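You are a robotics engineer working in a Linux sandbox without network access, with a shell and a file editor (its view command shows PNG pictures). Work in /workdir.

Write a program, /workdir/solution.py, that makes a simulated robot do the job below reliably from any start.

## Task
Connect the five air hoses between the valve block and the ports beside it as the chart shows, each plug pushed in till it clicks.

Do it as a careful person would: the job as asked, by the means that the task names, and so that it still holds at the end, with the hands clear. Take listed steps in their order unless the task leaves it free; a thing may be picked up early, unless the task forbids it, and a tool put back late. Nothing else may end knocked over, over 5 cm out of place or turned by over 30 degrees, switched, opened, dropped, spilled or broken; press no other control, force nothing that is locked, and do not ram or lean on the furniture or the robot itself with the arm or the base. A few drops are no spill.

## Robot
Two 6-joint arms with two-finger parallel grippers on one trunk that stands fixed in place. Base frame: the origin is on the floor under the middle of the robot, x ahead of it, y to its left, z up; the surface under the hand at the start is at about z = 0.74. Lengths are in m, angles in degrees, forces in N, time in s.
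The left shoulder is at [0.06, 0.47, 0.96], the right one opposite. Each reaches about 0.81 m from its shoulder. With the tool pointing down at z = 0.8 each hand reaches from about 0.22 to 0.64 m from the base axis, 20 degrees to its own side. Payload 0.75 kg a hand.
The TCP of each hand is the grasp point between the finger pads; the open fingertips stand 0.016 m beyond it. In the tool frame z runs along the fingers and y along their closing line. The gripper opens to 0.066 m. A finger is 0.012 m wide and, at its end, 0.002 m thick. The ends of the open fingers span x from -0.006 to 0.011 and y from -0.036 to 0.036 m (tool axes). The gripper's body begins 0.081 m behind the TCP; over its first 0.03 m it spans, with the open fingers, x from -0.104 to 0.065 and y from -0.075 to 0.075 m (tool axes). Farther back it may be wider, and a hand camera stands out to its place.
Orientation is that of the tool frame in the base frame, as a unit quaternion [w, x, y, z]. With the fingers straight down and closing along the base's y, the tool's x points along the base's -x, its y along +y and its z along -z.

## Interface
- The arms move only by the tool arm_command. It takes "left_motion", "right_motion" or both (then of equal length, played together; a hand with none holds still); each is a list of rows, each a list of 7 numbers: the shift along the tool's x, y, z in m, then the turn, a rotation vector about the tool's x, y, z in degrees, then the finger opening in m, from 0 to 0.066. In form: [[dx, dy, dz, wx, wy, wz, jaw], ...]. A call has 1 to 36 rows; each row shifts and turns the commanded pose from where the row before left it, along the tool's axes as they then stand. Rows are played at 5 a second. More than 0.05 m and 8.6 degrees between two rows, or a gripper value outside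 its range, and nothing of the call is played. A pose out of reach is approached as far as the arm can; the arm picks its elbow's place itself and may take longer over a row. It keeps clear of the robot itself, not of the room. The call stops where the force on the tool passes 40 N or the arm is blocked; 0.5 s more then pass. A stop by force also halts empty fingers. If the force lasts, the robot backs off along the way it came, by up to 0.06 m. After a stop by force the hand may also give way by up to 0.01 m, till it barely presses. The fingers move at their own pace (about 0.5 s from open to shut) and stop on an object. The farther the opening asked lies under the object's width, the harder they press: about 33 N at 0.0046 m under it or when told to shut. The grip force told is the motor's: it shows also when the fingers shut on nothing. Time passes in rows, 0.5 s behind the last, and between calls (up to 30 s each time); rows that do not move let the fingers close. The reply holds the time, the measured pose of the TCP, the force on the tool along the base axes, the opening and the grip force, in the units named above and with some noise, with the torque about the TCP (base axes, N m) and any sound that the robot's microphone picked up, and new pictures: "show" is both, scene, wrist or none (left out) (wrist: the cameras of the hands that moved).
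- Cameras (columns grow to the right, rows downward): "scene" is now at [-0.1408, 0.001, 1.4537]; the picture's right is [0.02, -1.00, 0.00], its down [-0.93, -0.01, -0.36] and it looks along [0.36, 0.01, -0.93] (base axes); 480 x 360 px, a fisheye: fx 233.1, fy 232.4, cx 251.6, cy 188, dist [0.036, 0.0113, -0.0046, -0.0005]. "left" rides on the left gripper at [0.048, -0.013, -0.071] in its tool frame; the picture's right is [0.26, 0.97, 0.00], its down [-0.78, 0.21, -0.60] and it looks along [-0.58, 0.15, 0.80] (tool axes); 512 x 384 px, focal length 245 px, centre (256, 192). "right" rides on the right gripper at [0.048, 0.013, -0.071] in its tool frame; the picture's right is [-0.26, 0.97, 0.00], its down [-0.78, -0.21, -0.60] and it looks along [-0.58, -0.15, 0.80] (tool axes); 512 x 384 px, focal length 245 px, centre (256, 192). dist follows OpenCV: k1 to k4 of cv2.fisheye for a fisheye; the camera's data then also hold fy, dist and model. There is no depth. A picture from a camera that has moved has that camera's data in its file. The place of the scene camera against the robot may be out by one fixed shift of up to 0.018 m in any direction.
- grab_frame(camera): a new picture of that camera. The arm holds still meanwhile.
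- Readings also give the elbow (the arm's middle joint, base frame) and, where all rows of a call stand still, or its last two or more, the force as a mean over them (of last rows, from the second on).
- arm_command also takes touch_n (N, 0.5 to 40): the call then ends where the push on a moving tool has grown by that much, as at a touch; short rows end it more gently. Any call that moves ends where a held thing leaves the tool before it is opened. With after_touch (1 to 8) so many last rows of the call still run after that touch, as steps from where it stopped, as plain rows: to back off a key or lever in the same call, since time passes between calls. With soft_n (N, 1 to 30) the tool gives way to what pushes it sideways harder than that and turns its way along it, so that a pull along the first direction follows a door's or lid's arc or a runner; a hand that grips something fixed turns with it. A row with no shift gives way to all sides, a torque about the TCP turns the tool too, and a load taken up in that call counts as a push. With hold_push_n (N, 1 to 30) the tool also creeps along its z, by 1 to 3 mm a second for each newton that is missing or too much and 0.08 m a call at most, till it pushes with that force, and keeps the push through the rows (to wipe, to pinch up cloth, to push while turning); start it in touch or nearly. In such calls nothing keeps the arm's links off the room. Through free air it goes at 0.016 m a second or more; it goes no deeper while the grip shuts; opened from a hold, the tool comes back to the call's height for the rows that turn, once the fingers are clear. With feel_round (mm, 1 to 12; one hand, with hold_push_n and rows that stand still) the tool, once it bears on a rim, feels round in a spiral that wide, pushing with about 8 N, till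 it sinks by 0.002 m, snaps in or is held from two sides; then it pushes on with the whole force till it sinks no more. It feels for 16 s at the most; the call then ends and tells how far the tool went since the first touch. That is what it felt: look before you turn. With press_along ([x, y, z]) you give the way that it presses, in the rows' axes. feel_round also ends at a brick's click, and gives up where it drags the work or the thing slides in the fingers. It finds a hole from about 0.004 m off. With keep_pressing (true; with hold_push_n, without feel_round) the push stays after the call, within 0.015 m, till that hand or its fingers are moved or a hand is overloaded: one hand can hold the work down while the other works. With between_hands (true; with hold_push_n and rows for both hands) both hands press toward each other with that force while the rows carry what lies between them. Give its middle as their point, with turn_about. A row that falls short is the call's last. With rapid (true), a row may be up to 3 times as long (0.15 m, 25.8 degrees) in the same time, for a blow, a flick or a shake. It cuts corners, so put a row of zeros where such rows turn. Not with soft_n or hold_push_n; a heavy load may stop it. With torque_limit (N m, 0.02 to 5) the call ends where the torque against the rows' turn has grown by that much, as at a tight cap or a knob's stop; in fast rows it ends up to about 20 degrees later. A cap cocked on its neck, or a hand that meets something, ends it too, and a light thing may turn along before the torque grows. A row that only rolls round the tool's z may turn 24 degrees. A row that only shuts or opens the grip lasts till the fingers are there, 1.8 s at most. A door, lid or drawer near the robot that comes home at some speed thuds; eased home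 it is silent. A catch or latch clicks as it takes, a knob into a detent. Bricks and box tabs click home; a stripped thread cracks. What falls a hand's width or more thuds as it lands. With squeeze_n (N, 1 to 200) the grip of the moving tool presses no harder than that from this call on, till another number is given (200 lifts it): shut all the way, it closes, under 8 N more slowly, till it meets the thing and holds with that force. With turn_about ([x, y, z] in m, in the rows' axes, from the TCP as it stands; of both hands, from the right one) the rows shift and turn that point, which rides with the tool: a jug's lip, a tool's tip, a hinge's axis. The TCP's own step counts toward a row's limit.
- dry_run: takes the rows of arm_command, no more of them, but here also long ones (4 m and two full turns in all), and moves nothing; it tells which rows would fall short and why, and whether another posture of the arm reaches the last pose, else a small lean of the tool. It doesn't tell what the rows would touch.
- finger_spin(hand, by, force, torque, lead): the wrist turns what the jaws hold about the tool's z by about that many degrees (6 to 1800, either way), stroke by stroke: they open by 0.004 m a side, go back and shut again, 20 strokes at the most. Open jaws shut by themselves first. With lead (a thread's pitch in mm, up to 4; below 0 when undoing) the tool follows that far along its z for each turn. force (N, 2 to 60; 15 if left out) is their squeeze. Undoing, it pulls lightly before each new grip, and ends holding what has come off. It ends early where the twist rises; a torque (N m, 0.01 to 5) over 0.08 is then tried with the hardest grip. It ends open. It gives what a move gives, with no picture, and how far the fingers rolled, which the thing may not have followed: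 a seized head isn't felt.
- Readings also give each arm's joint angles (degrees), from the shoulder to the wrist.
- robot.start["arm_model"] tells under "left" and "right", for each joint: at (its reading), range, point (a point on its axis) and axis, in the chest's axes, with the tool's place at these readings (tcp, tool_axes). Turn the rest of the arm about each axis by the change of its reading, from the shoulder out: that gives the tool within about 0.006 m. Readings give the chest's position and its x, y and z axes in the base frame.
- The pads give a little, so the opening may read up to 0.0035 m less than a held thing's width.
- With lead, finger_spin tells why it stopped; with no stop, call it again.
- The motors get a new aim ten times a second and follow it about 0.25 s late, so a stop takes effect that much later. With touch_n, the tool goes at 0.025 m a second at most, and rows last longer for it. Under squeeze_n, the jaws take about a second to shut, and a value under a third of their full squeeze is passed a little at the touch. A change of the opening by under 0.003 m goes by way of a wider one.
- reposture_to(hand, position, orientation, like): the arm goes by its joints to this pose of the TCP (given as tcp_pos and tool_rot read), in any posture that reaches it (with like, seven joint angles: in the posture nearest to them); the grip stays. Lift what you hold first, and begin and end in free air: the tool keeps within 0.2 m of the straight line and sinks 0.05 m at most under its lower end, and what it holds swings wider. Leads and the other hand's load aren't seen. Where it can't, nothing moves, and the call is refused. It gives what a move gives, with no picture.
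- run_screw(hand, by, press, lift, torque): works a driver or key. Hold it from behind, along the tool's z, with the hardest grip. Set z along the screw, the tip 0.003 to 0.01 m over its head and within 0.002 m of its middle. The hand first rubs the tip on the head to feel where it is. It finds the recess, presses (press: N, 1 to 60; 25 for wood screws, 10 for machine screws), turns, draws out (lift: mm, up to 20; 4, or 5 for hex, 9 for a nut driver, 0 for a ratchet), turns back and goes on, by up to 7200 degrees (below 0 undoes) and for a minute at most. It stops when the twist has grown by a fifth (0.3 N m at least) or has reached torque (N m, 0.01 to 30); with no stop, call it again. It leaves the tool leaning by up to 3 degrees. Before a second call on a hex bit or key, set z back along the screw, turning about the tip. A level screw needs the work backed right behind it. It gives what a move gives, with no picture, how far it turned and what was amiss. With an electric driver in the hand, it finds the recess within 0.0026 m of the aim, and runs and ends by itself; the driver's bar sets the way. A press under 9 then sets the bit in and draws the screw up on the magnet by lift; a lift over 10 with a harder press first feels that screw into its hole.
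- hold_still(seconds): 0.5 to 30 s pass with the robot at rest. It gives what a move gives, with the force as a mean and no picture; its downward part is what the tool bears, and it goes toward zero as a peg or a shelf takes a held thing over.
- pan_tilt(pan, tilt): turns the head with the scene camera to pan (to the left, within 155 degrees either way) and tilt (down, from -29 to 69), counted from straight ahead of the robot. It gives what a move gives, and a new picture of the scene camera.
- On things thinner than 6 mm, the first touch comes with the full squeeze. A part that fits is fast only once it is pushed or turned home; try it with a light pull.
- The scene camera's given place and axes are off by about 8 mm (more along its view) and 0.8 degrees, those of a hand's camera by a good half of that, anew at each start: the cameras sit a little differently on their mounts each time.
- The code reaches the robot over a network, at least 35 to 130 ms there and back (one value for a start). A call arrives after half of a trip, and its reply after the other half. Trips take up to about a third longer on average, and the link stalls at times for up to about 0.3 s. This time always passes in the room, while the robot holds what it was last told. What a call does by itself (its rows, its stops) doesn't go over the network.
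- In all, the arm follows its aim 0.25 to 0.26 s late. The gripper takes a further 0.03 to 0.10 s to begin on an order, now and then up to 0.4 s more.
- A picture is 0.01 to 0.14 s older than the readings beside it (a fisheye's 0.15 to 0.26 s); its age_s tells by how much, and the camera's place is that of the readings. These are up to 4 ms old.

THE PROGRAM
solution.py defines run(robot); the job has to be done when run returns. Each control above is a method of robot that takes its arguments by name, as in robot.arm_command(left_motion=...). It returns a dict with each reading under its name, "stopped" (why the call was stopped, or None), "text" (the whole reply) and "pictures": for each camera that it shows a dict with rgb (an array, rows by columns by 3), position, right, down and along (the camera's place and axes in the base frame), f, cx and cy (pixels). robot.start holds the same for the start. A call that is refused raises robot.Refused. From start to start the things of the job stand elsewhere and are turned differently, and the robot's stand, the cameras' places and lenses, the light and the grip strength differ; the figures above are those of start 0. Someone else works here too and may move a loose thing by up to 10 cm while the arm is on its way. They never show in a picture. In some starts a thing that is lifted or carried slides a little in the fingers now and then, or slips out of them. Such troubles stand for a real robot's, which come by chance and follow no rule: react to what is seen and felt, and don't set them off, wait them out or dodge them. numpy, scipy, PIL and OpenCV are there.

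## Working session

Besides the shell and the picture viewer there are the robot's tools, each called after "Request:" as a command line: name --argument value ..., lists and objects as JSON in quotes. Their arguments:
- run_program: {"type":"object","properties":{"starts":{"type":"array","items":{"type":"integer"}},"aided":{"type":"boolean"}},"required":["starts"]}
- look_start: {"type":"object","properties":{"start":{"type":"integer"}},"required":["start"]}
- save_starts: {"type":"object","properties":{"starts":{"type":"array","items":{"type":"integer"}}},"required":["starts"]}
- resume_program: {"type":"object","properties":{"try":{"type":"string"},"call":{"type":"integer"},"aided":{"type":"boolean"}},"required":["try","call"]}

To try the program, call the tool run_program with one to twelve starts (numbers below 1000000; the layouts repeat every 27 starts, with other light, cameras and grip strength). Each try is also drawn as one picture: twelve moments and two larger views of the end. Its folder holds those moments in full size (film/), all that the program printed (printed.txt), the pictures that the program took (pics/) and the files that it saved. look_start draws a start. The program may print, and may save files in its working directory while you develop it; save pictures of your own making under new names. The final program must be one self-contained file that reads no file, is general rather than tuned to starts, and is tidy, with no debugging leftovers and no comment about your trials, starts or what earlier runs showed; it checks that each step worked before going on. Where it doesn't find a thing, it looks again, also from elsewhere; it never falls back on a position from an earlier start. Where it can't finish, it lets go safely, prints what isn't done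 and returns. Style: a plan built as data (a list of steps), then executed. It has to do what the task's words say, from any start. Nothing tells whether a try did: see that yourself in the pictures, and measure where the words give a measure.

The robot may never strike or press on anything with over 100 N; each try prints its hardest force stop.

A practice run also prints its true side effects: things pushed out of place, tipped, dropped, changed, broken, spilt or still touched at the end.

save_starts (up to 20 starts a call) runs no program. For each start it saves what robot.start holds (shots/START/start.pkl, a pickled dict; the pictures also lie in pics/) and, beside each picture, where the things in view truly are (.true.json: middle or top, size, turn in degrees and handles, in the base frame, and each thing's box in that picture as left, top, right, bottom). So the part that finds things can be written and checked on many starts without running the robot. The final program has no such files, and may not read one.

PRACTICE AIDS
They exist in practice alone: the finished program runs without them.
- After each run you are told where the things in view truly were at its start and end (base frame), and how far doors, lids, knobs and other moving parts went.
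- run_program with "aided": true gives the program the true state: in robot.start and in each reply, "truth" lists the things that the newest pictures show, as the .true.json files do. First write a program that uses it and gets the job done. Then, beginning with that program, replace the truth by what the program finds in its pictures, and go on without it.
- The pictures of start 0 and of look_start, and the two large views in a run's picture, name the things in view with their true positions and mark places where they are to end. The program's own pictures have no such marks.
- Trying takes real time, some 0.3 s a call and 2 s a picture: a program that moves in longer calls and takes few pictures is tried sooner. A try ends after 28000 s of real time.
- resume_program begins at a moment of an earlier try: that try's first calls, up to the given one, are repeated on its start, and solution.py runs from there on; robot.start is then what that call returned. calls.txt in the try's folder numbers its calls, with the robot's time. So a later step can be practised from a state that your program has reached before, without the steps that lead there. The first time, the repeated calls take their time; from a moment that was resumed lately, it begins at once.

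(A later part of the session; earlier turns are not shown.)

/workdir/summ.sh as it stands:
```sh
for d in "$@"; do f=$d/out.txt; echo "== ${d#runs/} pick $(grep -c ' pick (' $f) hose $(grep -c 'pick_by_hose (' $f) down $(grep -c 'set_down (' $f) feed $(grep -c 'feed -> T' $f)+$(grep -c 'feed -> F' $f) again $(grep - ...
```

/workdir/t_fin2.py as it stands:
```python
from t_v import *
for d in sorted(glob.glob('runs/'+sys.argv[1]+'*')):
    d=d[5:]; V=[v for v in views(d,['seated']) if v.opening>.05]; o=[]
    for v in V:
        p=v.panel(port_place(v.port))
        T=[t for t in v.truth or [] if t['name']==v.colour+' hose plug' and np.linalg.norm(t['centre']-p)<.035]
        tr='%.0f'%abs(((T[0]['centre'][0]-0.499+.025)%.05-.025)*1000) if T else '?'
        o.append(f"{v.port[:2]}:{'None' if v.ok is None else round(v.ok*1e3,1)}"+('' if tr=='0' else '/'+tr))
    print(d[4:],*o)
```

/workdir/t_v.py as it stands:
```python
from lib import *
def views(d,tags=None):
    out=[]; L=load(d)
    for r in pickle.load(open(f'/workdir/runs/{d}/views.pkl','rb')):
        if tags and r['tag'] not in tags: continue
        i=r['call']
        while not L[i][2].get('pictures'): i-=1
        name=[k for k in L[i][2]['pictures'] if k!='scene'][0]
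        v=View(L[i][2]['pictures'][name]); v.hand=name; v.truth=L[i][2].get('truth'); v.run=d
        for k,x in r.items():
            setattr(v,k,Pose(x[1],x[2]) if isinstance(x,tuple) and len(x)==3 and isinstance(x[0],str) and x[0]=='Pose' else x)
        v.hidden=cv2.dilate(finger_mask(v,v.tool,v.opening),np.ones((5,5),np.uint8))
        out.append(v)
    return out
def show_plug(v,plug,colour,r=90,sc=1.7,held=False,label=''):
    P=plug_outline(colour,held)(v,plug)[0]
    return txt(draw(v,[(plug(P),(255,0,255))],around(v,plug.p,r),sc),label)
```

Request:
run_program --starts '[198,175,135,136,137,139,140,141,143,169,173,174]' --aided true

```text
start 198: the program ran to its end; ended at 1322 s after 558 calls; force stops 0; side effects: none; picture: runs/033_start198/film.png
truly, at the start (base frame, m): blue air hose middle [0.48, 0.098, 0.743]; blue hose plug middle [0.496, 0.33, 0.748], turned 176.0 degrees; blue hose plug middle [0.465, -0.135, 0.748], turned 176.0 degrees; white air hose middle [0.484, -0.045, 0.743]; white hose plug middle [0.498, 0.188, 0.748], turned 176.0 degrees; white hose plug middle [0.468, -0.278, 0.748], turned 176.0 degrees; red air hose middle [0.379, -0.128, 0.744]; red hose plug middle [0.344, 0.102, 0.748], turned -167.0 degrees; red hose plug middle [0.404, -0.36, 0.748], turned -174.0 degrees; green air hose middle [0.305, -0.1, 0.743]; green hose plug middle [0.318, 0.132, 0.748], turned 177.0 degrees; green hose plug middle [0.291, -0.333, 0.748], turned 176.0 degrees; yellow air hose middle [0.35, 0.049, 0.744]; yellow hose plug middle [0.417, 0.271, 0.748], turned 165.0 degrees; yellow hose plug middle [0.246, -0.157, 0.748], turned 142.0 degrees
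truly, at the end (base frame, m): blue air hose middle [0.402, 0.114, 0.762]; blue hose plug middle [0.499, 0.025, 0.785], turned -90.0 degrees; white air hose middle [0.397, -0.068, 0.759]; white hose plug middle [0.499, 0.07, 0.785], turned 90.0 degrees; red air hose middle [0.393, 0.044, 0.758]; red hose plug middle [0.499, 0.155, 0.785], turned 90.0 degrees; red hose plug middle [0.499, -0.02, 0.785], turned -90.0 degrees; green air hose middle [0.382, -0.179, 0.76]; green hose plug middle [0.499, -0.11, 0.785], turned 89.0 degrees; yellow air hose middle [0.393, -0.196, 0.763]; yellow hose plug middle [0.499, -0.065, 0.785], turned 90.0 degrees; yellow hose plug middle [0.499, -0.325, 0.785], turned -90.0 degrees; red-banded pack middle [0.307, -0.574, 0.765], turned 0.0 degrees; blue-banded pack middle [0.392, -0.574, 0.765], turned 0.0 degrees; yellow-banded pack middle [0.477, -0.574, 0.765], turned 0.0 degrees; five-cup stack middle [0.52, 0.63, 0.773], turned -115.0 degrees

start 175: the program ran to its end; ended at 2277 s after 888 calls; force stops 1, the hardest at 46 N; side effects: none; picture: runs/033_start175/film.png
truly, at the start (base frame, m): blue air hose middle [0.489, -0.082, 0.743]; blue hose plug middle [0.485, 0.151, 0.748], turned -178.0 degrees; blue hose plug middle [0.493, -0.315, 0.748], turned -179.0 degrees; white air hose middle [0.409, 0.027, 0.743]; white hose plug middle [0.417, 0.258, 0.748], turned -180.0 degrees; white hose plug middle [0.359, -0.197, 0.748], turned 157.0 degrees; red air hose middle [0.369, 0.006, 0.743]; red hose plug middle [0.359, 0.239, 0.748], turned -178.0 degrees; red hose plug middle [0.377, -0.227, 0.748], turned -177.0 degrees; green air hose middle [0.427, -0.177, 0.743]; green hose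 plug middle [0.466, 0.052, 0.748], turned 175.0 degrees; green hose plug middle [0.372, -0.404, 0.748], turned 166.0 degrees; yellow air hose middle [0.284, 0.028, 0.743]; yellow hose plug middle [0.278, 0.261, 0.748], turned -179.0 degrees; yellow hose plug middle [0.289, -0.205, 0.748], turned -179.0 degrees
truly, at the end (base frame, m): blue air hose middle [0.39, 0.133, 0.756]; blue hose plug middle [0.499, 0.245, 0.785], turned 90.0 degrees; blue hose plug middle [0.499, 0.025, 0.785], turned -90.0 degrees; white air hose middle [0.436, -0.068, 0.759]; white hose plug middle [0.499, 0.07, 0.785], turned 90.0 degrees; red air hose middle [0.439, 0.036, 0.76]; red hose plug middle [0.499, 0.155, 0.785], turned -90.0 degrees; red hose plug middle [0.499, -0.02, 0.785], turned -91.0 degrees; green air hose middle [0.443, -0.127, 0.765]; green hose plug middle [0.499, -0.11, 0.785], turned 90.0 degrees; yellow air hose middle [0.394, -0.195, 0.76]; yellow hose plug middle [0.499, -0.065, 0.785], turned 90.0 degrees; yellow hose plug middle [0.499, -0.325, 0.785], turned -90.0 degrees; red-banded pack middle [0.307, -0.574, 0.765], turned 0.0 degrees; blue-banded pack middle [0.392, -0.574, 0.765], turned 0.0 degrees; yellow-banded pack middle [0.477, -0.574, 0.765], turned 0.0 degrees

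start 135: the program ran to its end; ended at 1055 s after 469 calls; force stops 0; side effects: none; picture: runs/033_start135/film.png
truly, at the start (base frame, m): blue air hose middle [0.455, 0.072, 0.743]; blue hose plug middle [0.475, 0.303, 0.748], turned 173.0 degrees; blue hose plug middle [0.431, -0.16, 0.748], turned 176.0 degrees; white air hose middle [0.461, -0.173, 0.743]; white hose plug middle [0.496, 0.057, 0.748], turned 172.0 degrees; white hose plug middle [0.427, -0.404, 0.748], turned 172.0 degrees; red air hose middle [0.425, 0.092, 0.744]; red hose plug middle [0.377, 0.32, 0.748], turned -167.0 degrees; red hose plug middle [0.481, -0.134, 0.748], turned -165.0 degrees; green air hose middle [0.347, -0.065, 0.743]; green hose plug middle [0.335, 0.168, 0.748], turned -177.0 degrees; green hose plug middle [0.359, -0.297, 0.748], turned -177.0 degrees; yellow air hose middle [0.291, -0.002, 0.743]; yellow hose plug middle [0.287, 0.231, 0.748], turned -179.0 degrees; yellow hose plug middle [0.294, -0.235, 0.748], turned -179.0 degrees
truly, at the end (base frame, m): blue air hose middle [0.388, 0.131, 0.76]; blue hose plug middle [0.499, 0.025, 0.785], turned -90.0 degrees; white air hose middle [0.396, -0.061, 0.761]; white hose plug middle [0.499, 0.07, 0.785], turned 90.0 degrees; red air hose middle [0.39, 0.051, 0.76]; red hose plug middle [0.499, 0.155, 0.785], turned 90.0 degrees; red hose plug middle [0.499, -0.02, 0.785], turned -91.0 degrees; green air hose middle [0.381, -0.187, 0.76]; green hose plug middle [0.499, -0.11, 0.785], turned 90.0 degrees; yellow air hose middle [0.393, -0.195, 0.765]; yellow hose plug middle [0.499, -0.065, 0.785], turned 89.0 degrees; yellow hose plug middle [0.499, -0.325, 0.785], turned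 -90.0 degrees; red-banded pack middle [0.307, -0.574, 0.765], turned 0.0 degrees; blue-banded pack middle [0.392, -0.574, 0.765], turned 0.0 degrees; yellow-banded pack middle [0.477, -0.574, 0.765], turned 0.0 degrees; green-banded pack middle [0.562, -0.574, 0.765], turned 0.0 degrees

start 136: the program ran to its end; ended at 1376 s after 599 calls; force stops 0; side effects: none; picture: runs/033_start136/film.png
truly, at the start (base frame, m): blue air hose middle [0.481, 0.16, 0.744]; blue hose plug middle [0.498, 0.392, 0.748], turned 178.0 degrees; blue hose plug middle [0.475, -0.07, 0.748], turned -170.0 degrees; white air hose middle [0.488, 0.087, 0.744]; white hose plug middle [0.486, 0.319, 0.748], turned 180.0 degrees; white hose plug middle [0.488, -0.145, 0.748], turned 179.0 degrees; red air hose middle [0.433, 0.063, 0.743]; red hose plug middle [0.414, 0.295, 0.748], turned -175.0 degrees; red hose plug middle [0.452, -0.169, 0.748], turned -175.0 degrees; green air hose middle [0.441, -0.063, 0.743]; green hose plug middle [0.43, 0.168, 0.752], turned -167.0 degrees; green hose plug middle [0.419, -0.295, 0.748], turned 173.0 degrees; yellow air hose middle [0.291, 0.174, 0.743]; yellow hose plug middle [0.291, 0.407, 0.748], turned 180.0 degrees; yellow hose plug middle [0.29, -0.059, 0.748], turned 180.0 degrees
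truly, at the end (base frame, m): blue air hose middle [0.391, 0.221, 0.762]; blue hose plug middle [0.499, 0.125, 0.785], turned -90.0 degrees; white air hose middle [0.432, 0.03, 0.764]; white hose plug middle [0.499, 0.17, 0.785], turned 89.0 degrees; white hose plug middle [0.499, -0.095, 0.785], turned -90.0 degrees; red air hose middle [0.384, 0.16, 0.758]; red hose plug middle [0.499, 0.08, 0.785], turned -90.0 degrees; green air hose middle [0.383, -0.093, 0.76]; green hose plug middle [0.499, -0.01, 0.785], turned 91.0 degrees; yellow air hose middle [0.393, -0.097, 0.766]; yellow hose plug middle [0.499, 0.035, 0.785], turned 90.0 degrees; red-banded pack middle [0.307, -0.474, 0.765], turned 0.0 degrees; blue-banded pack middle [0.392, -0.474, 0.765], turned 0.0 degrees; yellow-banded pack middle [0.477, -0.474, 0.765], turned 0.0 degrees; green-banded pack middle [0.562, -0.474, 0.765], turned 0.0 degrees; order carton left bottom flap middle [0.335, -0.71, 0.749], turned to 0.0 degrees (shut 90.0, open 0.0)
truly, parts that move: order carton left bottom flap turns from 90 (shut) to 0 (open) degrees: 0 at the start, 0 to 0 on the way, 0 at the end; order carton front bottom flap turns from 90 (shut) to 0 (open) degrees: 0 at the start, 0 to 0 on the way, 0 at the end; order carton left wall turns from 90 (shut) to 0 (open) degrees: 2 at the start, 2 to 2 on the way, 2 at the end

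start 137: the program ran to its end; ended at 1143 s after 499 calls; force stops 0; side effects: none; picture: runs/033_start137/film.png
truly, at the start (base frame, m): blue air hose middle [0.536, -0.12, 0.743]; blue hose plug middle [0.552, 0.112, 0.748], turned 176.0 degrees; blue hose plug middle [0.519, -0.353, 0.748], turned 176.0 degrees; white air hose middle [0.48, -0.129, 0.743]; white hose plug middle [0.476, 0.104, 0.748], turned -179.0 degrees; white hose plug middle [0.485, -0.362, 0.748], turned -179.0 degrees; red air hose middle [0.413, -0.046, 0.743]; red hose plug middle [0.417, 0.187, 0.748], turned 179.0 degrees; red hose plug middle [0.409, -0.279, 0.748], turned 179.0 degrees; green air hose middle [0.358, -0.244, 0.743]; green hose plug middle [0.387, -0.013, 0.748], turned 173.0 degrees; green hose plug middle [0.329, -0.475, 0.748], turned 173.0 degrees; yellow air hose middle [0.332, -0.125, 0.743]; yellow hose plug middle [0.336, 0.108, 0.748], turned 179.0 degrees; yellow hose plug middle [0.328, -0.358, 0.748], turned 179.0 degrees
truly, at the end (base frame, m): blue air hose middle [0.438, 0.033, 0.76]; blue hose plug middle [0.549, 0.145, 0.785], turned 90.0 degrees; blue hose plug middle [0.549, -0.075, 0.785], turned -90.0 degrees; white air hose middle [0.446, -0.162, 0.759]; white hose plug middle [0.549, -0.03, 0.784], turned 89.0 degrees; white hose plug middle [0.549, -0.295, 0.785], turned -90.0 degrees; red air hose middle [0.436, -0.048, 0.763]; red hose plug middle [0.549, 0.055, 0.785], turned 89.0 degrees; green air hose middle [0.432, -0.291, 0.759]; green hose plug middle [0.549, -0.36, 0.785], turned -90.0 degrees; yellow air hose middle [0.443, -0.295, 0.765]; yellow hose plug middle [0.549, -0.425, 0.785],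 turned -90.0 degrees; red-banded pack middle [0.357, -0.674, 0.765], turned 0.0 degrees; blue-banded pack middle [0.442, -0.674, 0.765], turned 0.0 degrees; yellow-banded pack middle [0.527, -0.674, 0.765], turned 0.0 degrees; stiff clear sleeve middle [0.69, 0.495, 0.819], turned -90.0 degrees

start 139: the program ran to its end; ended at 1220 s after 537 calls; force stops 0; side effects: none; picture: runs/033_start139/film.png
truly, at the start (base frame, m): blue air hose middle [0.469, 0.085, 0.743]; blue hose plug middle [0.473, 0.318, 0.748], turned 179.0 degrees; blue hose plug middle [0.465, -0.148, 0.748], turned 179.0 degrees; white air hose middle [0.434, -0.165, 0.743]; white hose plug middle [0.455, 0.067, 0.748], turned 178.0 degrees; white hose plug middle [0.401, -0.396, 0.748], turned 172.0 degrees; red air hose middle [0.431, 0.0, 0.744]; red hose plug middle [0.423, 0.233, 0.748], turned -179.0 degrees; red hose plug middle [0.466, -0.228, 0.748], turned -159.0 degrees; green air hose middle [0.354, 0.043, 0.743]; green hose plug middle [0.326, 0.274, 0.748], turned -173.0 degrees; green hose plug middle [0.383, -0.189, 0.748], turned -173.0 degrees; yellow air hose middle [0.278, 0.062, 0.743]; yellow hose plug middle [0.28, 0.295, 0.748], turned 179.0 degrees; yellow hose plug middle [0.276, -0.171, 0.748], turned 179.0 degrees; blue-banded pack middle [0.392, -0.574, 0.765], turned 0.0 degrees
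truly, at the end (base frame, m): blue air hose middle [0.388, 0.131, 0.761]; blue hose plug middle [0.499, 0.025, 0.785], turned -90.0 degrees; white air hose middle [0.396, -0.061, 0.76]; white hose plug middle [0.499, 0.07, 0.785], turned 89.0 degrees; white hose plug middle [0.499, -0.195, 0.785], turned -90.0 degrees; red air hose middle [0.393, 0.039, 0.761]; red hose plug middle [0.499, 0.155, 0.785], turned -122.0 degrees; red hose plug middle [0.499, -0.02, 0.785], turned -90.0 degrees; green air hose middle [0.382, -0.185, 0.759]; green hose plug middle [0.499, -0.26, 0.785], turned -90.0 degrees; yellow air hose middle [0.393, -0.195, 0.764]; yellow hose plug middle [0.499, -0.065, 0.784], turned 89.0 degrees; yellow hose plug middle [0.499, -0.325, 0.785], turned -90.0 degrees; red-banded pack middle [0.307, -0.574, 0.765], turned 0.0 degrees; blue-banded pack middle [0.392, -0.574, 0.765], turned 0.0 degrees; yellow-banded pack middle [0.477, -0.574, 0.765], turned 0.0 degrees

start 140: the program ran to its end; ended at 1131 s after 505 calls; force stops 0; side effects: none; picture: runs/033_start140/film.png
truly, at the start (base frame, m): blue air hose middle [0.467, -0.029, 0.744]; blue hose plug middle [0.476, 0.201, 0.748], turned 170.0 degrees; blue hose plug middle [0.441, -0.254, 0.748], turned 158.0 degrees; white air hose middle [0.422, -0.184, 0.743]; white hose plug middle [0.498, 0.035, 0.748], turned 162.0 degrees; white hose plug middle [0.359, -0.408, 0.748], turned 163.0 degrees; red air hose middle [0.389, 0.017, 0.743]; red hose plug middle [0.394, 0.25, 0.748], turned 179.0 degrees; red hose plug middle [0.383, -0.216, 0.748], turned 179.0 degrees; green air hose middle [0.356, -0.079, 0.743]; green hose plug middle [0.34,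 0.153, 0.748], turned -176.0 degrees; green hose plug middle [0.371, -0.312, 0.748], turned -176.0 degrees; yellow air hose middle [0.278, 0.019, 0.743]; yellow hose plug middle [0.279, 0.252, 0.748], turned 180.0 degrees; yellow hose plug middle [0.278, -0.214, 0.748], turned 180.0 degrees; air line chart middle [0.713, -0.051, 0.923], turned -100.0 degrees
truly, at the end (base frame, m): blue air hose middle [0.387, 0.087, 0.762]; blue hose plug middle [0.499, 0.195, 0.785], turned 90.0 degrees; blue hose plug middle [0.499, -0.025, 0.785], turned -90.0 degrees; white air hose middle [0.397, -0.114, 0.758]; white hose plug middle [0.499, 0.02, 0.785], turned 89.0 degrees; red air hose middle [0.384, 0.007, 0.761]; red hose plug middle [0.499, 0.105, 0.785], turned 90.0 degrees; red hose plug middle [0.499, -0.07, 0.785], turned -90.0 degrees; green air hose middle [0.382, -0.235, 0.76]; green hose plug middle [0.499, -0.31, 0.785], turned -90.0 degrees; yellow air hose middle [0.393, -0.245, 0.765]; yellow hose plug middle [0.499, -0.115, 0.785], turned 89.0 degrees; yellow hose plug middle [0.499, -0.375, 0.785], turned -90.0 degrees; red-banded pack middle [0.307, -0.624, 0.765], turned 0.0 degrees; blue-banded pack middle [0.392, -0.624, 0.765], turned 0.0 degrees; five-cup stack middle [0.52, 0.58, 0.773], turned -115.0 degrees

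start 141: the program ran to its end; ended at 1157 s after 524 calls; force stops 0; side effects: none; picture: runs/033_start141/film.png
truly, at the start (base frame, m): blue air hose middle [0.429, 0.071, 0.743]; blue hose plug middle [0.417, 0.303, 0.748], turned -177.0 degrees; blue hose plug middle [0.443, -0.162, 0.748], turned -175.0 degrees; white air hose middle [0.432, -0.067, 0.744]; white hose plug middle [0.489, 0.157, 0.748], turned 168.0 degrees; white hose plug middle [0.328, -0.27, 0.748], turned 135.0 degrees; red air hose middle [0.359, -0.129, 0.743]; red hose plug middle [0.365, 0.104, 0.748], turned -179.0 degrees; red hose plug middle [0.351, -0.362, 0.748], turned 179.0 degrees; green air hose middle [0.359, -0.154, 0.744]; green hose plug middle [0.318, 0.069, 0.748], turned 174.0 degrees; green hose plug middle [0.411, -0.377, 0.748], turned -178.0 degrees; yellow air hose middle [0.3, 0.077, 0.743]; yellow hose plug middle [0.304, 0.31, 0.748], turned 179.0 degrees; yellow hose plug middle [0.295, -0.156, 0.748], turned 179.0 degrees
truly, at the end (base frame, m): blue air hose middle [0.393, 0.121, 0.759]; blue hose plug middle [0.499, 0.245, 0.785], turned 90.0 degrees; blue hose plug middle [0.499, 0.025, 0.785], turned -90.0 degrees; white air hose middle [0.432, -0.088, 0.759]; white hose plug middle [0.499, 0.07, 0.785], turned 107.0 degrees; red air hose middle [0.436, 0.006, 0.766]; red hose plug middle [0.499, 0.155, 0.785], turned 90.0 degrees; red hose plug middle [0.499, -0.02, 0.785], turned -89.0 degrees; green air hose middle [0.395, -0.169, 0.758]; green hose plug middle [0.499, -0.11, 0.785], turned 90.0 degrees; yellow air hose middle [0.393, -0.194, 0.763]; yellow hose plug middle [0.499, -0.065, 0.785], turned 90.0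 degrees; yellow hose plug middle [0.499, -0.325, 0.785], turned -90.0 degrees; red-banded pack middle [0.307, -0.574, 0.765], turned 0.0 degrees; blue-banded pack middle [0.392, -0.574, 0.765], turned 0.0 degrees; yellow-banded pack middle [0.477, -0.574, 0.765], turned 0.0 degrees

start 143: the program ran to its end; ended at 1115 s after 526 calls; force stops 0; side effects: none; picture: runs/033_start143/film.png
truly, at the start (base frame, m): blue air hose middle [0.456, 0.081, 0.743]; blue hose plug middle [0.461, 0.314, 0.748], turned 179.0 degrees; blue hose plug middle [0.45, -0.152, 0.748], turned 179.0 degrees; white air hose middle [0.468, -0.077, 0.743]; white hose plug middle [0.474, 0.156, 0.748], turned 178.0 degrees; white hose plug middle [0.462, -0.31, 0.748], turned 178.0 degrees; red air hose middle [0.398, 0.091, 0.743]; red hose plug middle [0.423, 0.323, 0.748], turned 174.0 degrees; red hose plug middle [0.372, -0.141, 0.748], turned 174.0 degrees; green air hose middle [0.419, -0.069, 0.743]; green hose plug middle [0.418, 0.164, 0.748], turned -180.0 degrees; green hose plug middle [0.421, -0.302, 0.748], turned -180.0 degrees; yellow air hose middle [0.303, -0.08, 0.743]; yellow hose plug middle [0.296, 0.153, 0.748], turned -178.0 degrees; yellow hose plug middle [0.31, -0.313, 0.748], turned -178.0 degrees; air line chart middle [0.713, -0.078, 0.923], turned -103.0 degrees
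truly, at the end (base frame, m): blue air hose middle [0.389, 0.123, 0.761]; blue hose plug middle [0.499, 0.245, 0.785], turned 90.0 degrees; blue hose plug middle [0.499, 0.025, 0.785], turned -89.0 degrees; white air hose middle [0.396, -0.062, 0.76]; white hose plug middle [0.499, 0.07, 0.785], turned 90.0 degrees; red air hose middle [0.391, 0.044, 0.766]; red hose plug middle [0.499, 0.155, 0.785], turned 77.0 degrees; red hose plug middle [0.499, -0.02, 0.785], turned -91.0 degrees; green air hose middle [0.383, -0.199, 0.759]; green hose plug middle [0.499, -0.11, 0.784], turned 88.0 degrees; yellow air hose middle [0.393, -0.195, 0.765]; yellow hose plug middle [0.499, -0.065, 0.785], turned 90.0 degrees; yellow hose plug middle [0.499, -0.325, 0.785], turned -90.0 degrees; red-banded pack middle [0.307, -0.574, 0.765], turned 0.0 degrees; blue-banded pack middle [0.392, -0.574, 0.765], turned 0.0 degrees; yellow-banded pack middle [0.477, -0.574, 0.765], turned 0.0 degrees

start 169: the program ran to its end; ended at 1412 s after 600 calls; force stops 0; side effects: none; picture: runs/033_start169/film.png
truly, at the start (base frame, m): blue air hose middle [0.498, -0.011, 0.744]; blue hose plug middle [0.516, 0.221, 0.748], turned 175.0 degrees; blue hose plug middle [0.463, -0.241, 0.748], turned 166.0 degrees; white air hose middle [0.487, -0.187, 0.743]; white hose plug middle [0.48, 0.045, 0.748], turned -179.0 degrees; white hose plug middle [0.493, -0.42, 0.748], turned -178.0 degrees; red air hose middle [0.38, -0.133, 0.743]; red hose plug middle [0.374, 0.097, 0.748], turned 174.0 degrees; red hose plug middle [0.384, -0.363, 0.748], turned 173.0 degrees; green air hose middle [0.41, -0.055, 0.744]; green hose plug middle [0.442, 0.173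, 0.748], turned 178.0 degrees; green hose plug middle [0.337, -0.273, 0.748], turned 165.0 degrees; yellow air hose middle [0.294, -0.167, 0.743]; yellow hose plug middle [0.279, 0.066, 0.748], turned -176.0 degrees; yellow hose plug middle [0.309, -0.399, 0.748], turned -176.0 degrees; air line chart middle [0.725, -0.209, 0.923], turned -77.0 degrees
truly, at the end (base frame, m): blue air hose middle [0.394, 0.028, 0.761]; blue hose plug middle [0.499, 0.145, 0.785], turned 90.0 degrees; blue hose plug middle [0.499, -0.075, 0.785], turned -90.0 degrees; white air hose middle [0.397, -0.173, 0.76]; white hose plug middle [0.499, -0.03, 0.785], turned 88.0 degrees; white hose plug middle [0.499, -0.295, 0.785], turned -90.0 degrees; red air hose middle [0.391, -0.057, 0.76]; red hose plug middle [0.499, 0.055, 0.785], turned 90.0 degrees; green air hose middle [0.382, -0.285, 0.759]; green hose plug middle [0.499, -0.36, 0.785], turned -90.0 degrees; yellow air hose middle [0.393, -0.295, 0.764]; yellow hose plug middle [0.499, -0.425, 0.785], turned -90.0 degrees; red-banded pack middle [0.307, -0.674, 0.765], turned 0.0 degrees; blue-banded pack middle [0.392, -0.674, 0.765], turned 0.0 degrees; stiff clear sleeve middle [0.64, 0.495, 0.819], turned -90.0 degrees; yellow-banded pack middle [0.477, -0.674, 0.765], turned 0.0 degrees

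start 173: the program ran to its end; ended at 1352 s after 643 calls; force stops 0; side effects: none; picture: runs/033_start173/film.png
truly, at the start (base frame, m): blue air hose middle [0.456, 0.044, 0.743]; blue hose plug middle [0.469, 0.276, 0.748], turned 176.0 degrees; blue hose plug middle [0.44, -0.188, 0.748], turned 171.0 degrees; white air hose middle [0.45, -0.181, 0.744]; white hose plug middle [0.411, 0.047, 0.748], turned -178.0 degrees; white hose plug middle [0.497, -0.409, 0.748], turned -170.0 degrees; red air hose middle [0.434, -0.062, 0.745]; red hose plug middle [0.498, 0.157, 0.748], turned 180.0 degrees; red hose plug middle [0.34, -0.275, 0.748], turned 158.0 degrees; green air hose middle [0.374, -0.211, 0.743]; green hose plug middle [0.338, 0.019, 0.748], turned -173.0 degrees; green hose plug middle [0.41, -0.441, 0.748], turned -172.0 degrees; yellow air hose middle [0.374, -0.079, 0.743]; yellow hose plug middle [0.338, 0.15, 0.748], turned -168.0 degrees; yellow hose plug middle [0.431, -0.304, 0.748], turned -165.0 degrees
truly, at the end (base frame, m): blue air hose middle [0.388, 0.08, 0.76]; blue hose plug middle [0.499, 0.195, 0.785], turned 90.0 degrees; blue hose plug middle [0.499, -0.025, 0.785], turned -89.0 degrees; white air hose middle [0.405, -0.133, 0.762]; white hose plug middle [0.499, 0.02, 0.784], turned 86.0 degrees; red air hose middle [0.397, -0.015, 0.761]; red hose plug middle [0.499, 0.105, 0.785], turned 90.0 degrees; red hose plug middle [0.499, -0.07, 0.785], turned -90.0 degrees; green air hose middle [0.383, -0.224, 0.76]; green hose plug middle [0.499, -0.31, 0.785], turned -90.0 degrees; yellow air hose middle [0.394, -0.246, 0.763]; yellow hose plug middle [0.499, -0.115, 0.785], turned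 90.0 degrees; yellow hose plug middle [0.499, -0.375, 0.785], turned -90.0 degrees; red-banded pack middle [0.307, -0.624, 0.765], turned 0.0 degrees; blue-banded pack middle [0.392, -0.624, 0.765], turned 0.0 degrees; five-cup stack middle [0.52, 0.58, 0.773], turned -115.0 degrees

start 174: the program ran to its end; ended at 1634 s after 691 calls; force stops 0; side effects: none; picture: runs/033_start174/film.png
truly, at the start (base frame, m): blue air hose middle [0.468, -0.008, 0.744]; blue hose plug middle [0.512, 0.22, 0.748], turned 170.0 degrees; blue hose plug middle [0.4, -0.23, 0.748], turned 158.0 degrees; white air hose middle [0.454, -0.204, 0.744]; white hose plug middle [0.486, 0.027, 0.748], turned 171.0 degrees; white hose plug middle [0.426, -0.435, 0.748], turned 175.0 degrees; red air hose middle [0.469, -0.126, 0.743]; red hose plug middle [0.471, 0.106, 0.748], turned 176.0 degrees; red hose plug middle [0.49, -0.357, 0.748], turned -172.0 degrees; green air hose middle [0.316, -0.2, 0.743]; green hose plug middle [0.337, 0.032, 0.748], turned 175.0 degrees; green hose plug middle [0.296, -0.432, 0.748], turned 175.0 degrees; yellow air hose middle [0.294, -0.052, 0.743]; yellow hose plug middle [0.307, 0.18, 0.748], turned 177.0 degrees; yellow hose plug middle [0.281, -0.285, 0.748], turned 177.0 degrees; blue-banded pack middle [0.392, -0.674, 0.765], turned 0.0 degrees
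truly, at the end (base frame, m): blue air hose middle [0.404, 0.027, 0.755]; blue hose plug middle [0.499, 0.145, 0.785], turned 90.0 degrees; blue hose plug middle [0.499, -0.075, 0.785], turned -90.0 degrees; white air hose middle [0.401, -0.172, 0.758]; white hose plug middle [0.499, -0.03, 0.785], turned 90.0 degrees; white hose plug middle [0.499, -0.295, 0.785], turned -90.0 degrees; red air hose middle [0.385, -0.029, 0.764]; red hose plug middle [0.499, 0.055, 0.785], turned -93.0 degrees; green air hose middle [0.388, -0.27, 0.761]; green hose plug middle [0.499, -0.36, 0.785], turned -90.0 degrees; yellow air hose middle [0.393, -0.293, 0.762]; yellow hose plug middle [0.499, -0.425, 0.785], turned -90.0 degrees; red-banded pack middle [0.307, -0.674, 0.765], turned 0.0 degrees; blue-banded pack middle [0.392, -0.674, 0.765], turned 0.0 degrees; stiff clear sleeve middle [0.64, 0.495, 0.819], turned -90.0 degrees; yellow-banded pack middle [0.477, -0.674, 0.765], turned 0.0 degrees
```

```bash
cd /workdir && ls && sh summ.sh runs/033_* 2>&1 | head -150
```

```text
__pycache__
base.py
brief.sh
cal.pkl
chartlook.py
dbg.py
e1.py
e2.py
e3.py
e4.py
e5.py
e6.py
ed.py
ends.py
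exp1.py
exp2.py
exp3.py
exp4.py
exp_base.py
expc.py
fake.py
final_026.py
final_028.py
holes0.py
lag.pkl
lay.pkl
lib.py
mk.sh
model.py
mont.py
off.pkl
old_track.py
pics
replay.py
runs
shots
show.py
solution.py
src
src_014b
src_019
src_020
src_021
src_024
src_025
src_026
src_027
src_032
src_033
start0
stow.pkl
summ.sh
t_a.py
t_blue.py
t_blue2.py
t_body.py
t_bulge.py
t_cal.py
t_cal2.py
t_calls.py
t_ch.py
t_ch2.py
t_ch3.py
t_ch4.py
t_ch5.py
t_ch6.py
t_ch7.py
t_coil.py
t_col.py
t_cov.py
t_cr2.py
t_cr3.py
t_cr4.py
t_crowd.py
t_det.py
t_drag.py
t_draw.py
t_edge.py
t_edge2.py
t_end.py
t_feed.py
t_fin.py
t_fin2.py
t_fr.py
t_held.py
t_hist.py
t_hose.py
t_k.py
t_k2.py
t_kin.py
t_lag.py
t_lay.py
t_look.py
t_mos.py
t_ns.py
t_out.py
t_pan.py
t_pan2.py
t_pics.py
t_plug.py
t_sag0.py
t_sag1.py
t_seat.py
t_seat2.py
t_sheet.py
t_slide.py
t_smoke.py
t_spot.py
t_stow.py
t_stow0.py
t_stow2.py
t_trap.py
t_trunk.py
t_v.py
util.py
v
== 033_start135 pick 14 hose 1 down 4 feed 10+0 again 0 real 1637 cpu 149
== 033_start136 pick 20 hose 4 down 9 feed 10+0 again 0 real 2070 cpu 186
      1  another hose lies between the fingers
== 033_start137 pick 14 hose 1 down 3 feed 10+1 again 0 real 1773 cpu 139
      1  the yellow plug is no longer where it was seen
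== 033_start139 pick 19 hose 2 down 5 feed 10+0 again 0 real 1863 cpu 179
      1  a connected hose lies between the fingers
      1  the blue plug is no longer where it was seen
      2  the yellow plug is no longer where it was seen
== 033_start140 pick 15 hose 2 down 4 feed 10+0 again 0 real 1788 cpu 165
      1  the fingers do not hold the thing
== 033_start141 pick 15 hose 0 down 5 feed 10+0 again 0 real 1950 cpu 166
== 033_start143 pick 16 hose 1 down 5 feed 10+0 again 1 real 1814 cpu 141
      1  the hose is caught
== 033_start169 pick 20 hose 3 down 9 feed 10+0 again 0 real 2123 cpu 197
      1  the white plug is no longer where it was seen
== 033_start173 pick 17 hose 3 down 6 feed 10+3 again 0 real 2222 cpu 186
      1  something is in the fingers' way
      1  the fingers do not hold the thing
== 033_start174 pick 25 hose 9 down 8 feed 10+0 again 1 real 2369 cpu 193
      2  a connected hose lies between the fingers
      2  no hand can get at the plug
      2  the fingers do not hold the thing
      1  the left arm was stopped: the held thing left the tool; th
== 033_start175 pick 33 hose 6 down 19 feed 10+1 again 2 real 3192 cpu 356
      1  a connected hose lies between the fingers
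      2  something is in the fingers' way
      1  the right arm was stopped: the held thing left the tool; 
      1  the white hose is not connected
== 033_start198 pick 19 hose 5 down 8 feed 10+0 again 0 real 2037 cpu 168
      1  something is in the fingers' way
```

```bash
cd /workdir && python t_fin2.py 033; wc -l src/*.py; diff -r src src_033 && echo same
```

```text
start135 FO:-0.4 2:-1.0 3:-0.9 BA:-0.4 1:-0.2 SU:-0.3 BL:-0.8 5:-0.8 EJ:0.1 4:-0.2 FO:-0.5 BA:-0.2 1:-0.1 2:-0.9 3:-0.4 3:-0.4 3:-0.8 4:-0.3 5:-0.8 SU:-0.1 BL:-0.7 EJ:0.1
start136 FO:0.0 2:-0.9 BA:0.0 3:-0.6 SU:-0.0 1:0.2 BL:-0.3 5:-1.2 EJ:0.3 4:-0.0 FO:-0.0 BA:-0.0 1:0.1 2:-0.7 3:-0.6 4:-0.0 5:-0.8 SU:-0.3 BL:-0.4 EJ:-0.0
start137 FO:0.2 2:-1.1 3:-0.8 BA:0.6 BA:-0.3 SU:-0.3 1:-0.4 BL:-0.8 5:-0.7 EJ:-0.4 4:-0.9 FO:0.0 BA:0.5 1:-0.1 2:-0.6 2:-1.0 3:-0.7 4:-0.9 5:-0.5 SU:-0.1 BL:-0.7 EJ:-0.2
start139 FO:-0.4 2:-0.7 3:-0.7 BA:-0.1 1:-0.1 SU:0.2 BL:-0.6 5:-0.9 EJ:0.6 EJ:-0.8 4:-0.1 FO:-0.3 BA:-0.1 1:-0.1 2:-0.7 3:-0.7 4:-0.0 5:-0.6 SU:0.5 BL:-0.9 EJ:-0.1
start140 FO:-0.4 2:-1.0 3:-1.1 BA:-0.6 1:0.3 SU:-0.2 BL:-0.5 5:-1.1 EJ:-0.1 4:-0.8 FO:-0.5 BA:-0.5 1:-0.1 2:-0.7 3:-0.6 4:-1.1 5:-0.8 SU:-0.4 BL:-0.8 EJ:-0.4
start141 FO:-0.4 2:-0.8 BA:-0.1 3:-0.7 SU:0.3/1 1:-0.2 BL:-0.8 5:-0.8 EJ:-0.1 4:-0.4 FO:-0.4 BA:-0.5 1:-0.1 2:-0.7 3:-0.4 4:-0.4 5:-1.0 SU:0.9/1 SU:0.7/1 SU:0.5/1 BL:-0.2 BL:-0.8 EJ:0.0
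start143 FO:-0.2 2:-0.4 3:-0.4 BA:-0.3 SU:-0.1 1:-0.1 BL:-0.4 5:-0.3 EJ:-0.1 4:-0.3 FO:-0.3 BA:-0.2 1:-0.2 2:-0.9 3:3.2/4 3:2.4/4 3:3.6/4 3:-0.4 4:-0.4 5:-0.3 SU:0.0 BL:-0.5 EJ:-0.1 FO:-0.3 BA:-0.2 1:-0.0 2:-0.5 3:-0.3 4:-0.4 5:-0.3 SU:0.0 BL:-0.5 EJ:0.0
start169 FO:-0.0 2:-0.8 BA:-0.4 3:-0.6 SU:0.1 1:0.2 BL:-0.4 5:-1.0 EJ:0.1 4:-0.3 FO:0.1 BA:-0.5 1:0.1 2:-0.3 3:-0.9 4:-0.8 5:-0.7 SU:0.2 BL:-0.3 EJ:0.2
start173 FO:-0.5 2:-1.1 BA:-0.2 3:-0.5 SU:0.2 1:0.3 BL:-0.8 5:-0.8 EJ:-0.1 4:-0.5 FO:-0.7 BA:-0.2 1:0.5 2:-0.8 3:-0.8 4:-0.4 5:-0.7 SU:0.2 BL:-0.5 EJ:-0.2
start174 FO:-0.3 2:-0.8 BA:0.8/2 BA:1.0/2 BA:0.7/2 BA:-0.3 3:-0.7 1:-0.1 SU:-0.2 BL:-0.8 5:-0.9 EJ:-0.2 4:-0.6 FO:-0.3 BA:-0.4 1:-0.1 2:-0.5 3:-0.5 4:-0.4 5:-0.8 SU:-0.1 BL:-0.4 EJ:-0.1
start175 FO:-0.3 2:-0.8 3:-0.5 BA:-0.1 SU:0.0 BL:-0.1 5:-0.6 EJ:-0.4 4:-0.6 FO:-0.5 BA:-0.2 2:-0.6 3:2.3/3 3:1.7/3 3:1.8/3 3:-0.8 4:-0.8 5:-0.7 SU:0.2 BL:-0.4 EJ:-0.5 1:None 1:-0.7 FO:-0.3 BA:-0.4 1:0.3 1:-0.4 1:0.1 1:-0.1 2:-0.9 3:-0.8 4:-0.7 5:-0.7 SU:0.3 BL:-0.1 EJ:-0.4 FO:0.0 BA:-0.4 1:0.9 1:-0.7 2:-0.9 3:-0.6 4:-0.9 5:-0.7 SU:0.2 BL:-0.3 EJ:-0.1
start198 FO:-0.3 2:-0.7 BA:-0.4 3:-0.8 1:-0.1 SU:-0.1 BL:-0.6 5:-0.6 EJ:0.2 4:-0.4 FO:-0.3 BA:-0.4 1:-0.1 2:-0.8 3:-0.6 4:-0.4 5:-0.7 SU:0.2 BL:-0.7 EJ:0.1
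  122 src/a_head.py
  135 src/b_view.py
   33 src/c_fingers.py
  121 src/d_panel.py
  220 src/e_plug.py
   85 src/e_sheet.py
  191 src/f_hand.py
   34 src/g_cal.py
   77 src/g_room.py
  256 src/h_cell.py
  576 src/i_job.py
 1850 total
same
```

```bash
cd /workdir && cat brief.sh; ls runs/033_start175; grep -v "^  \|^\[" runs/033_start175/printed.txt | cut -c1-150 | head -150
```

```text
# brief.sh dir from to
awk -v a=$2 -v b=$3 '{ if ($1+0>0) c=$1+0; if (c>=a && c<=b) print }' runs/$1/out.txt | grep -vE "${4:-search_from|aim_at}" | grep -vE "let_go \(\)|push_home ->|trouble: the (left|right) arm" | sed 's/  */ /g; s/ open0.015[23]//; s/choose_grasp -> //; s/row [0-9]* ([a-z]* hand): //' | cut -c1-${5:-125}
calls.txt
film
film.png
log.pkl
out.txt
pics
printed.txt
solution.py
views.pkl
```

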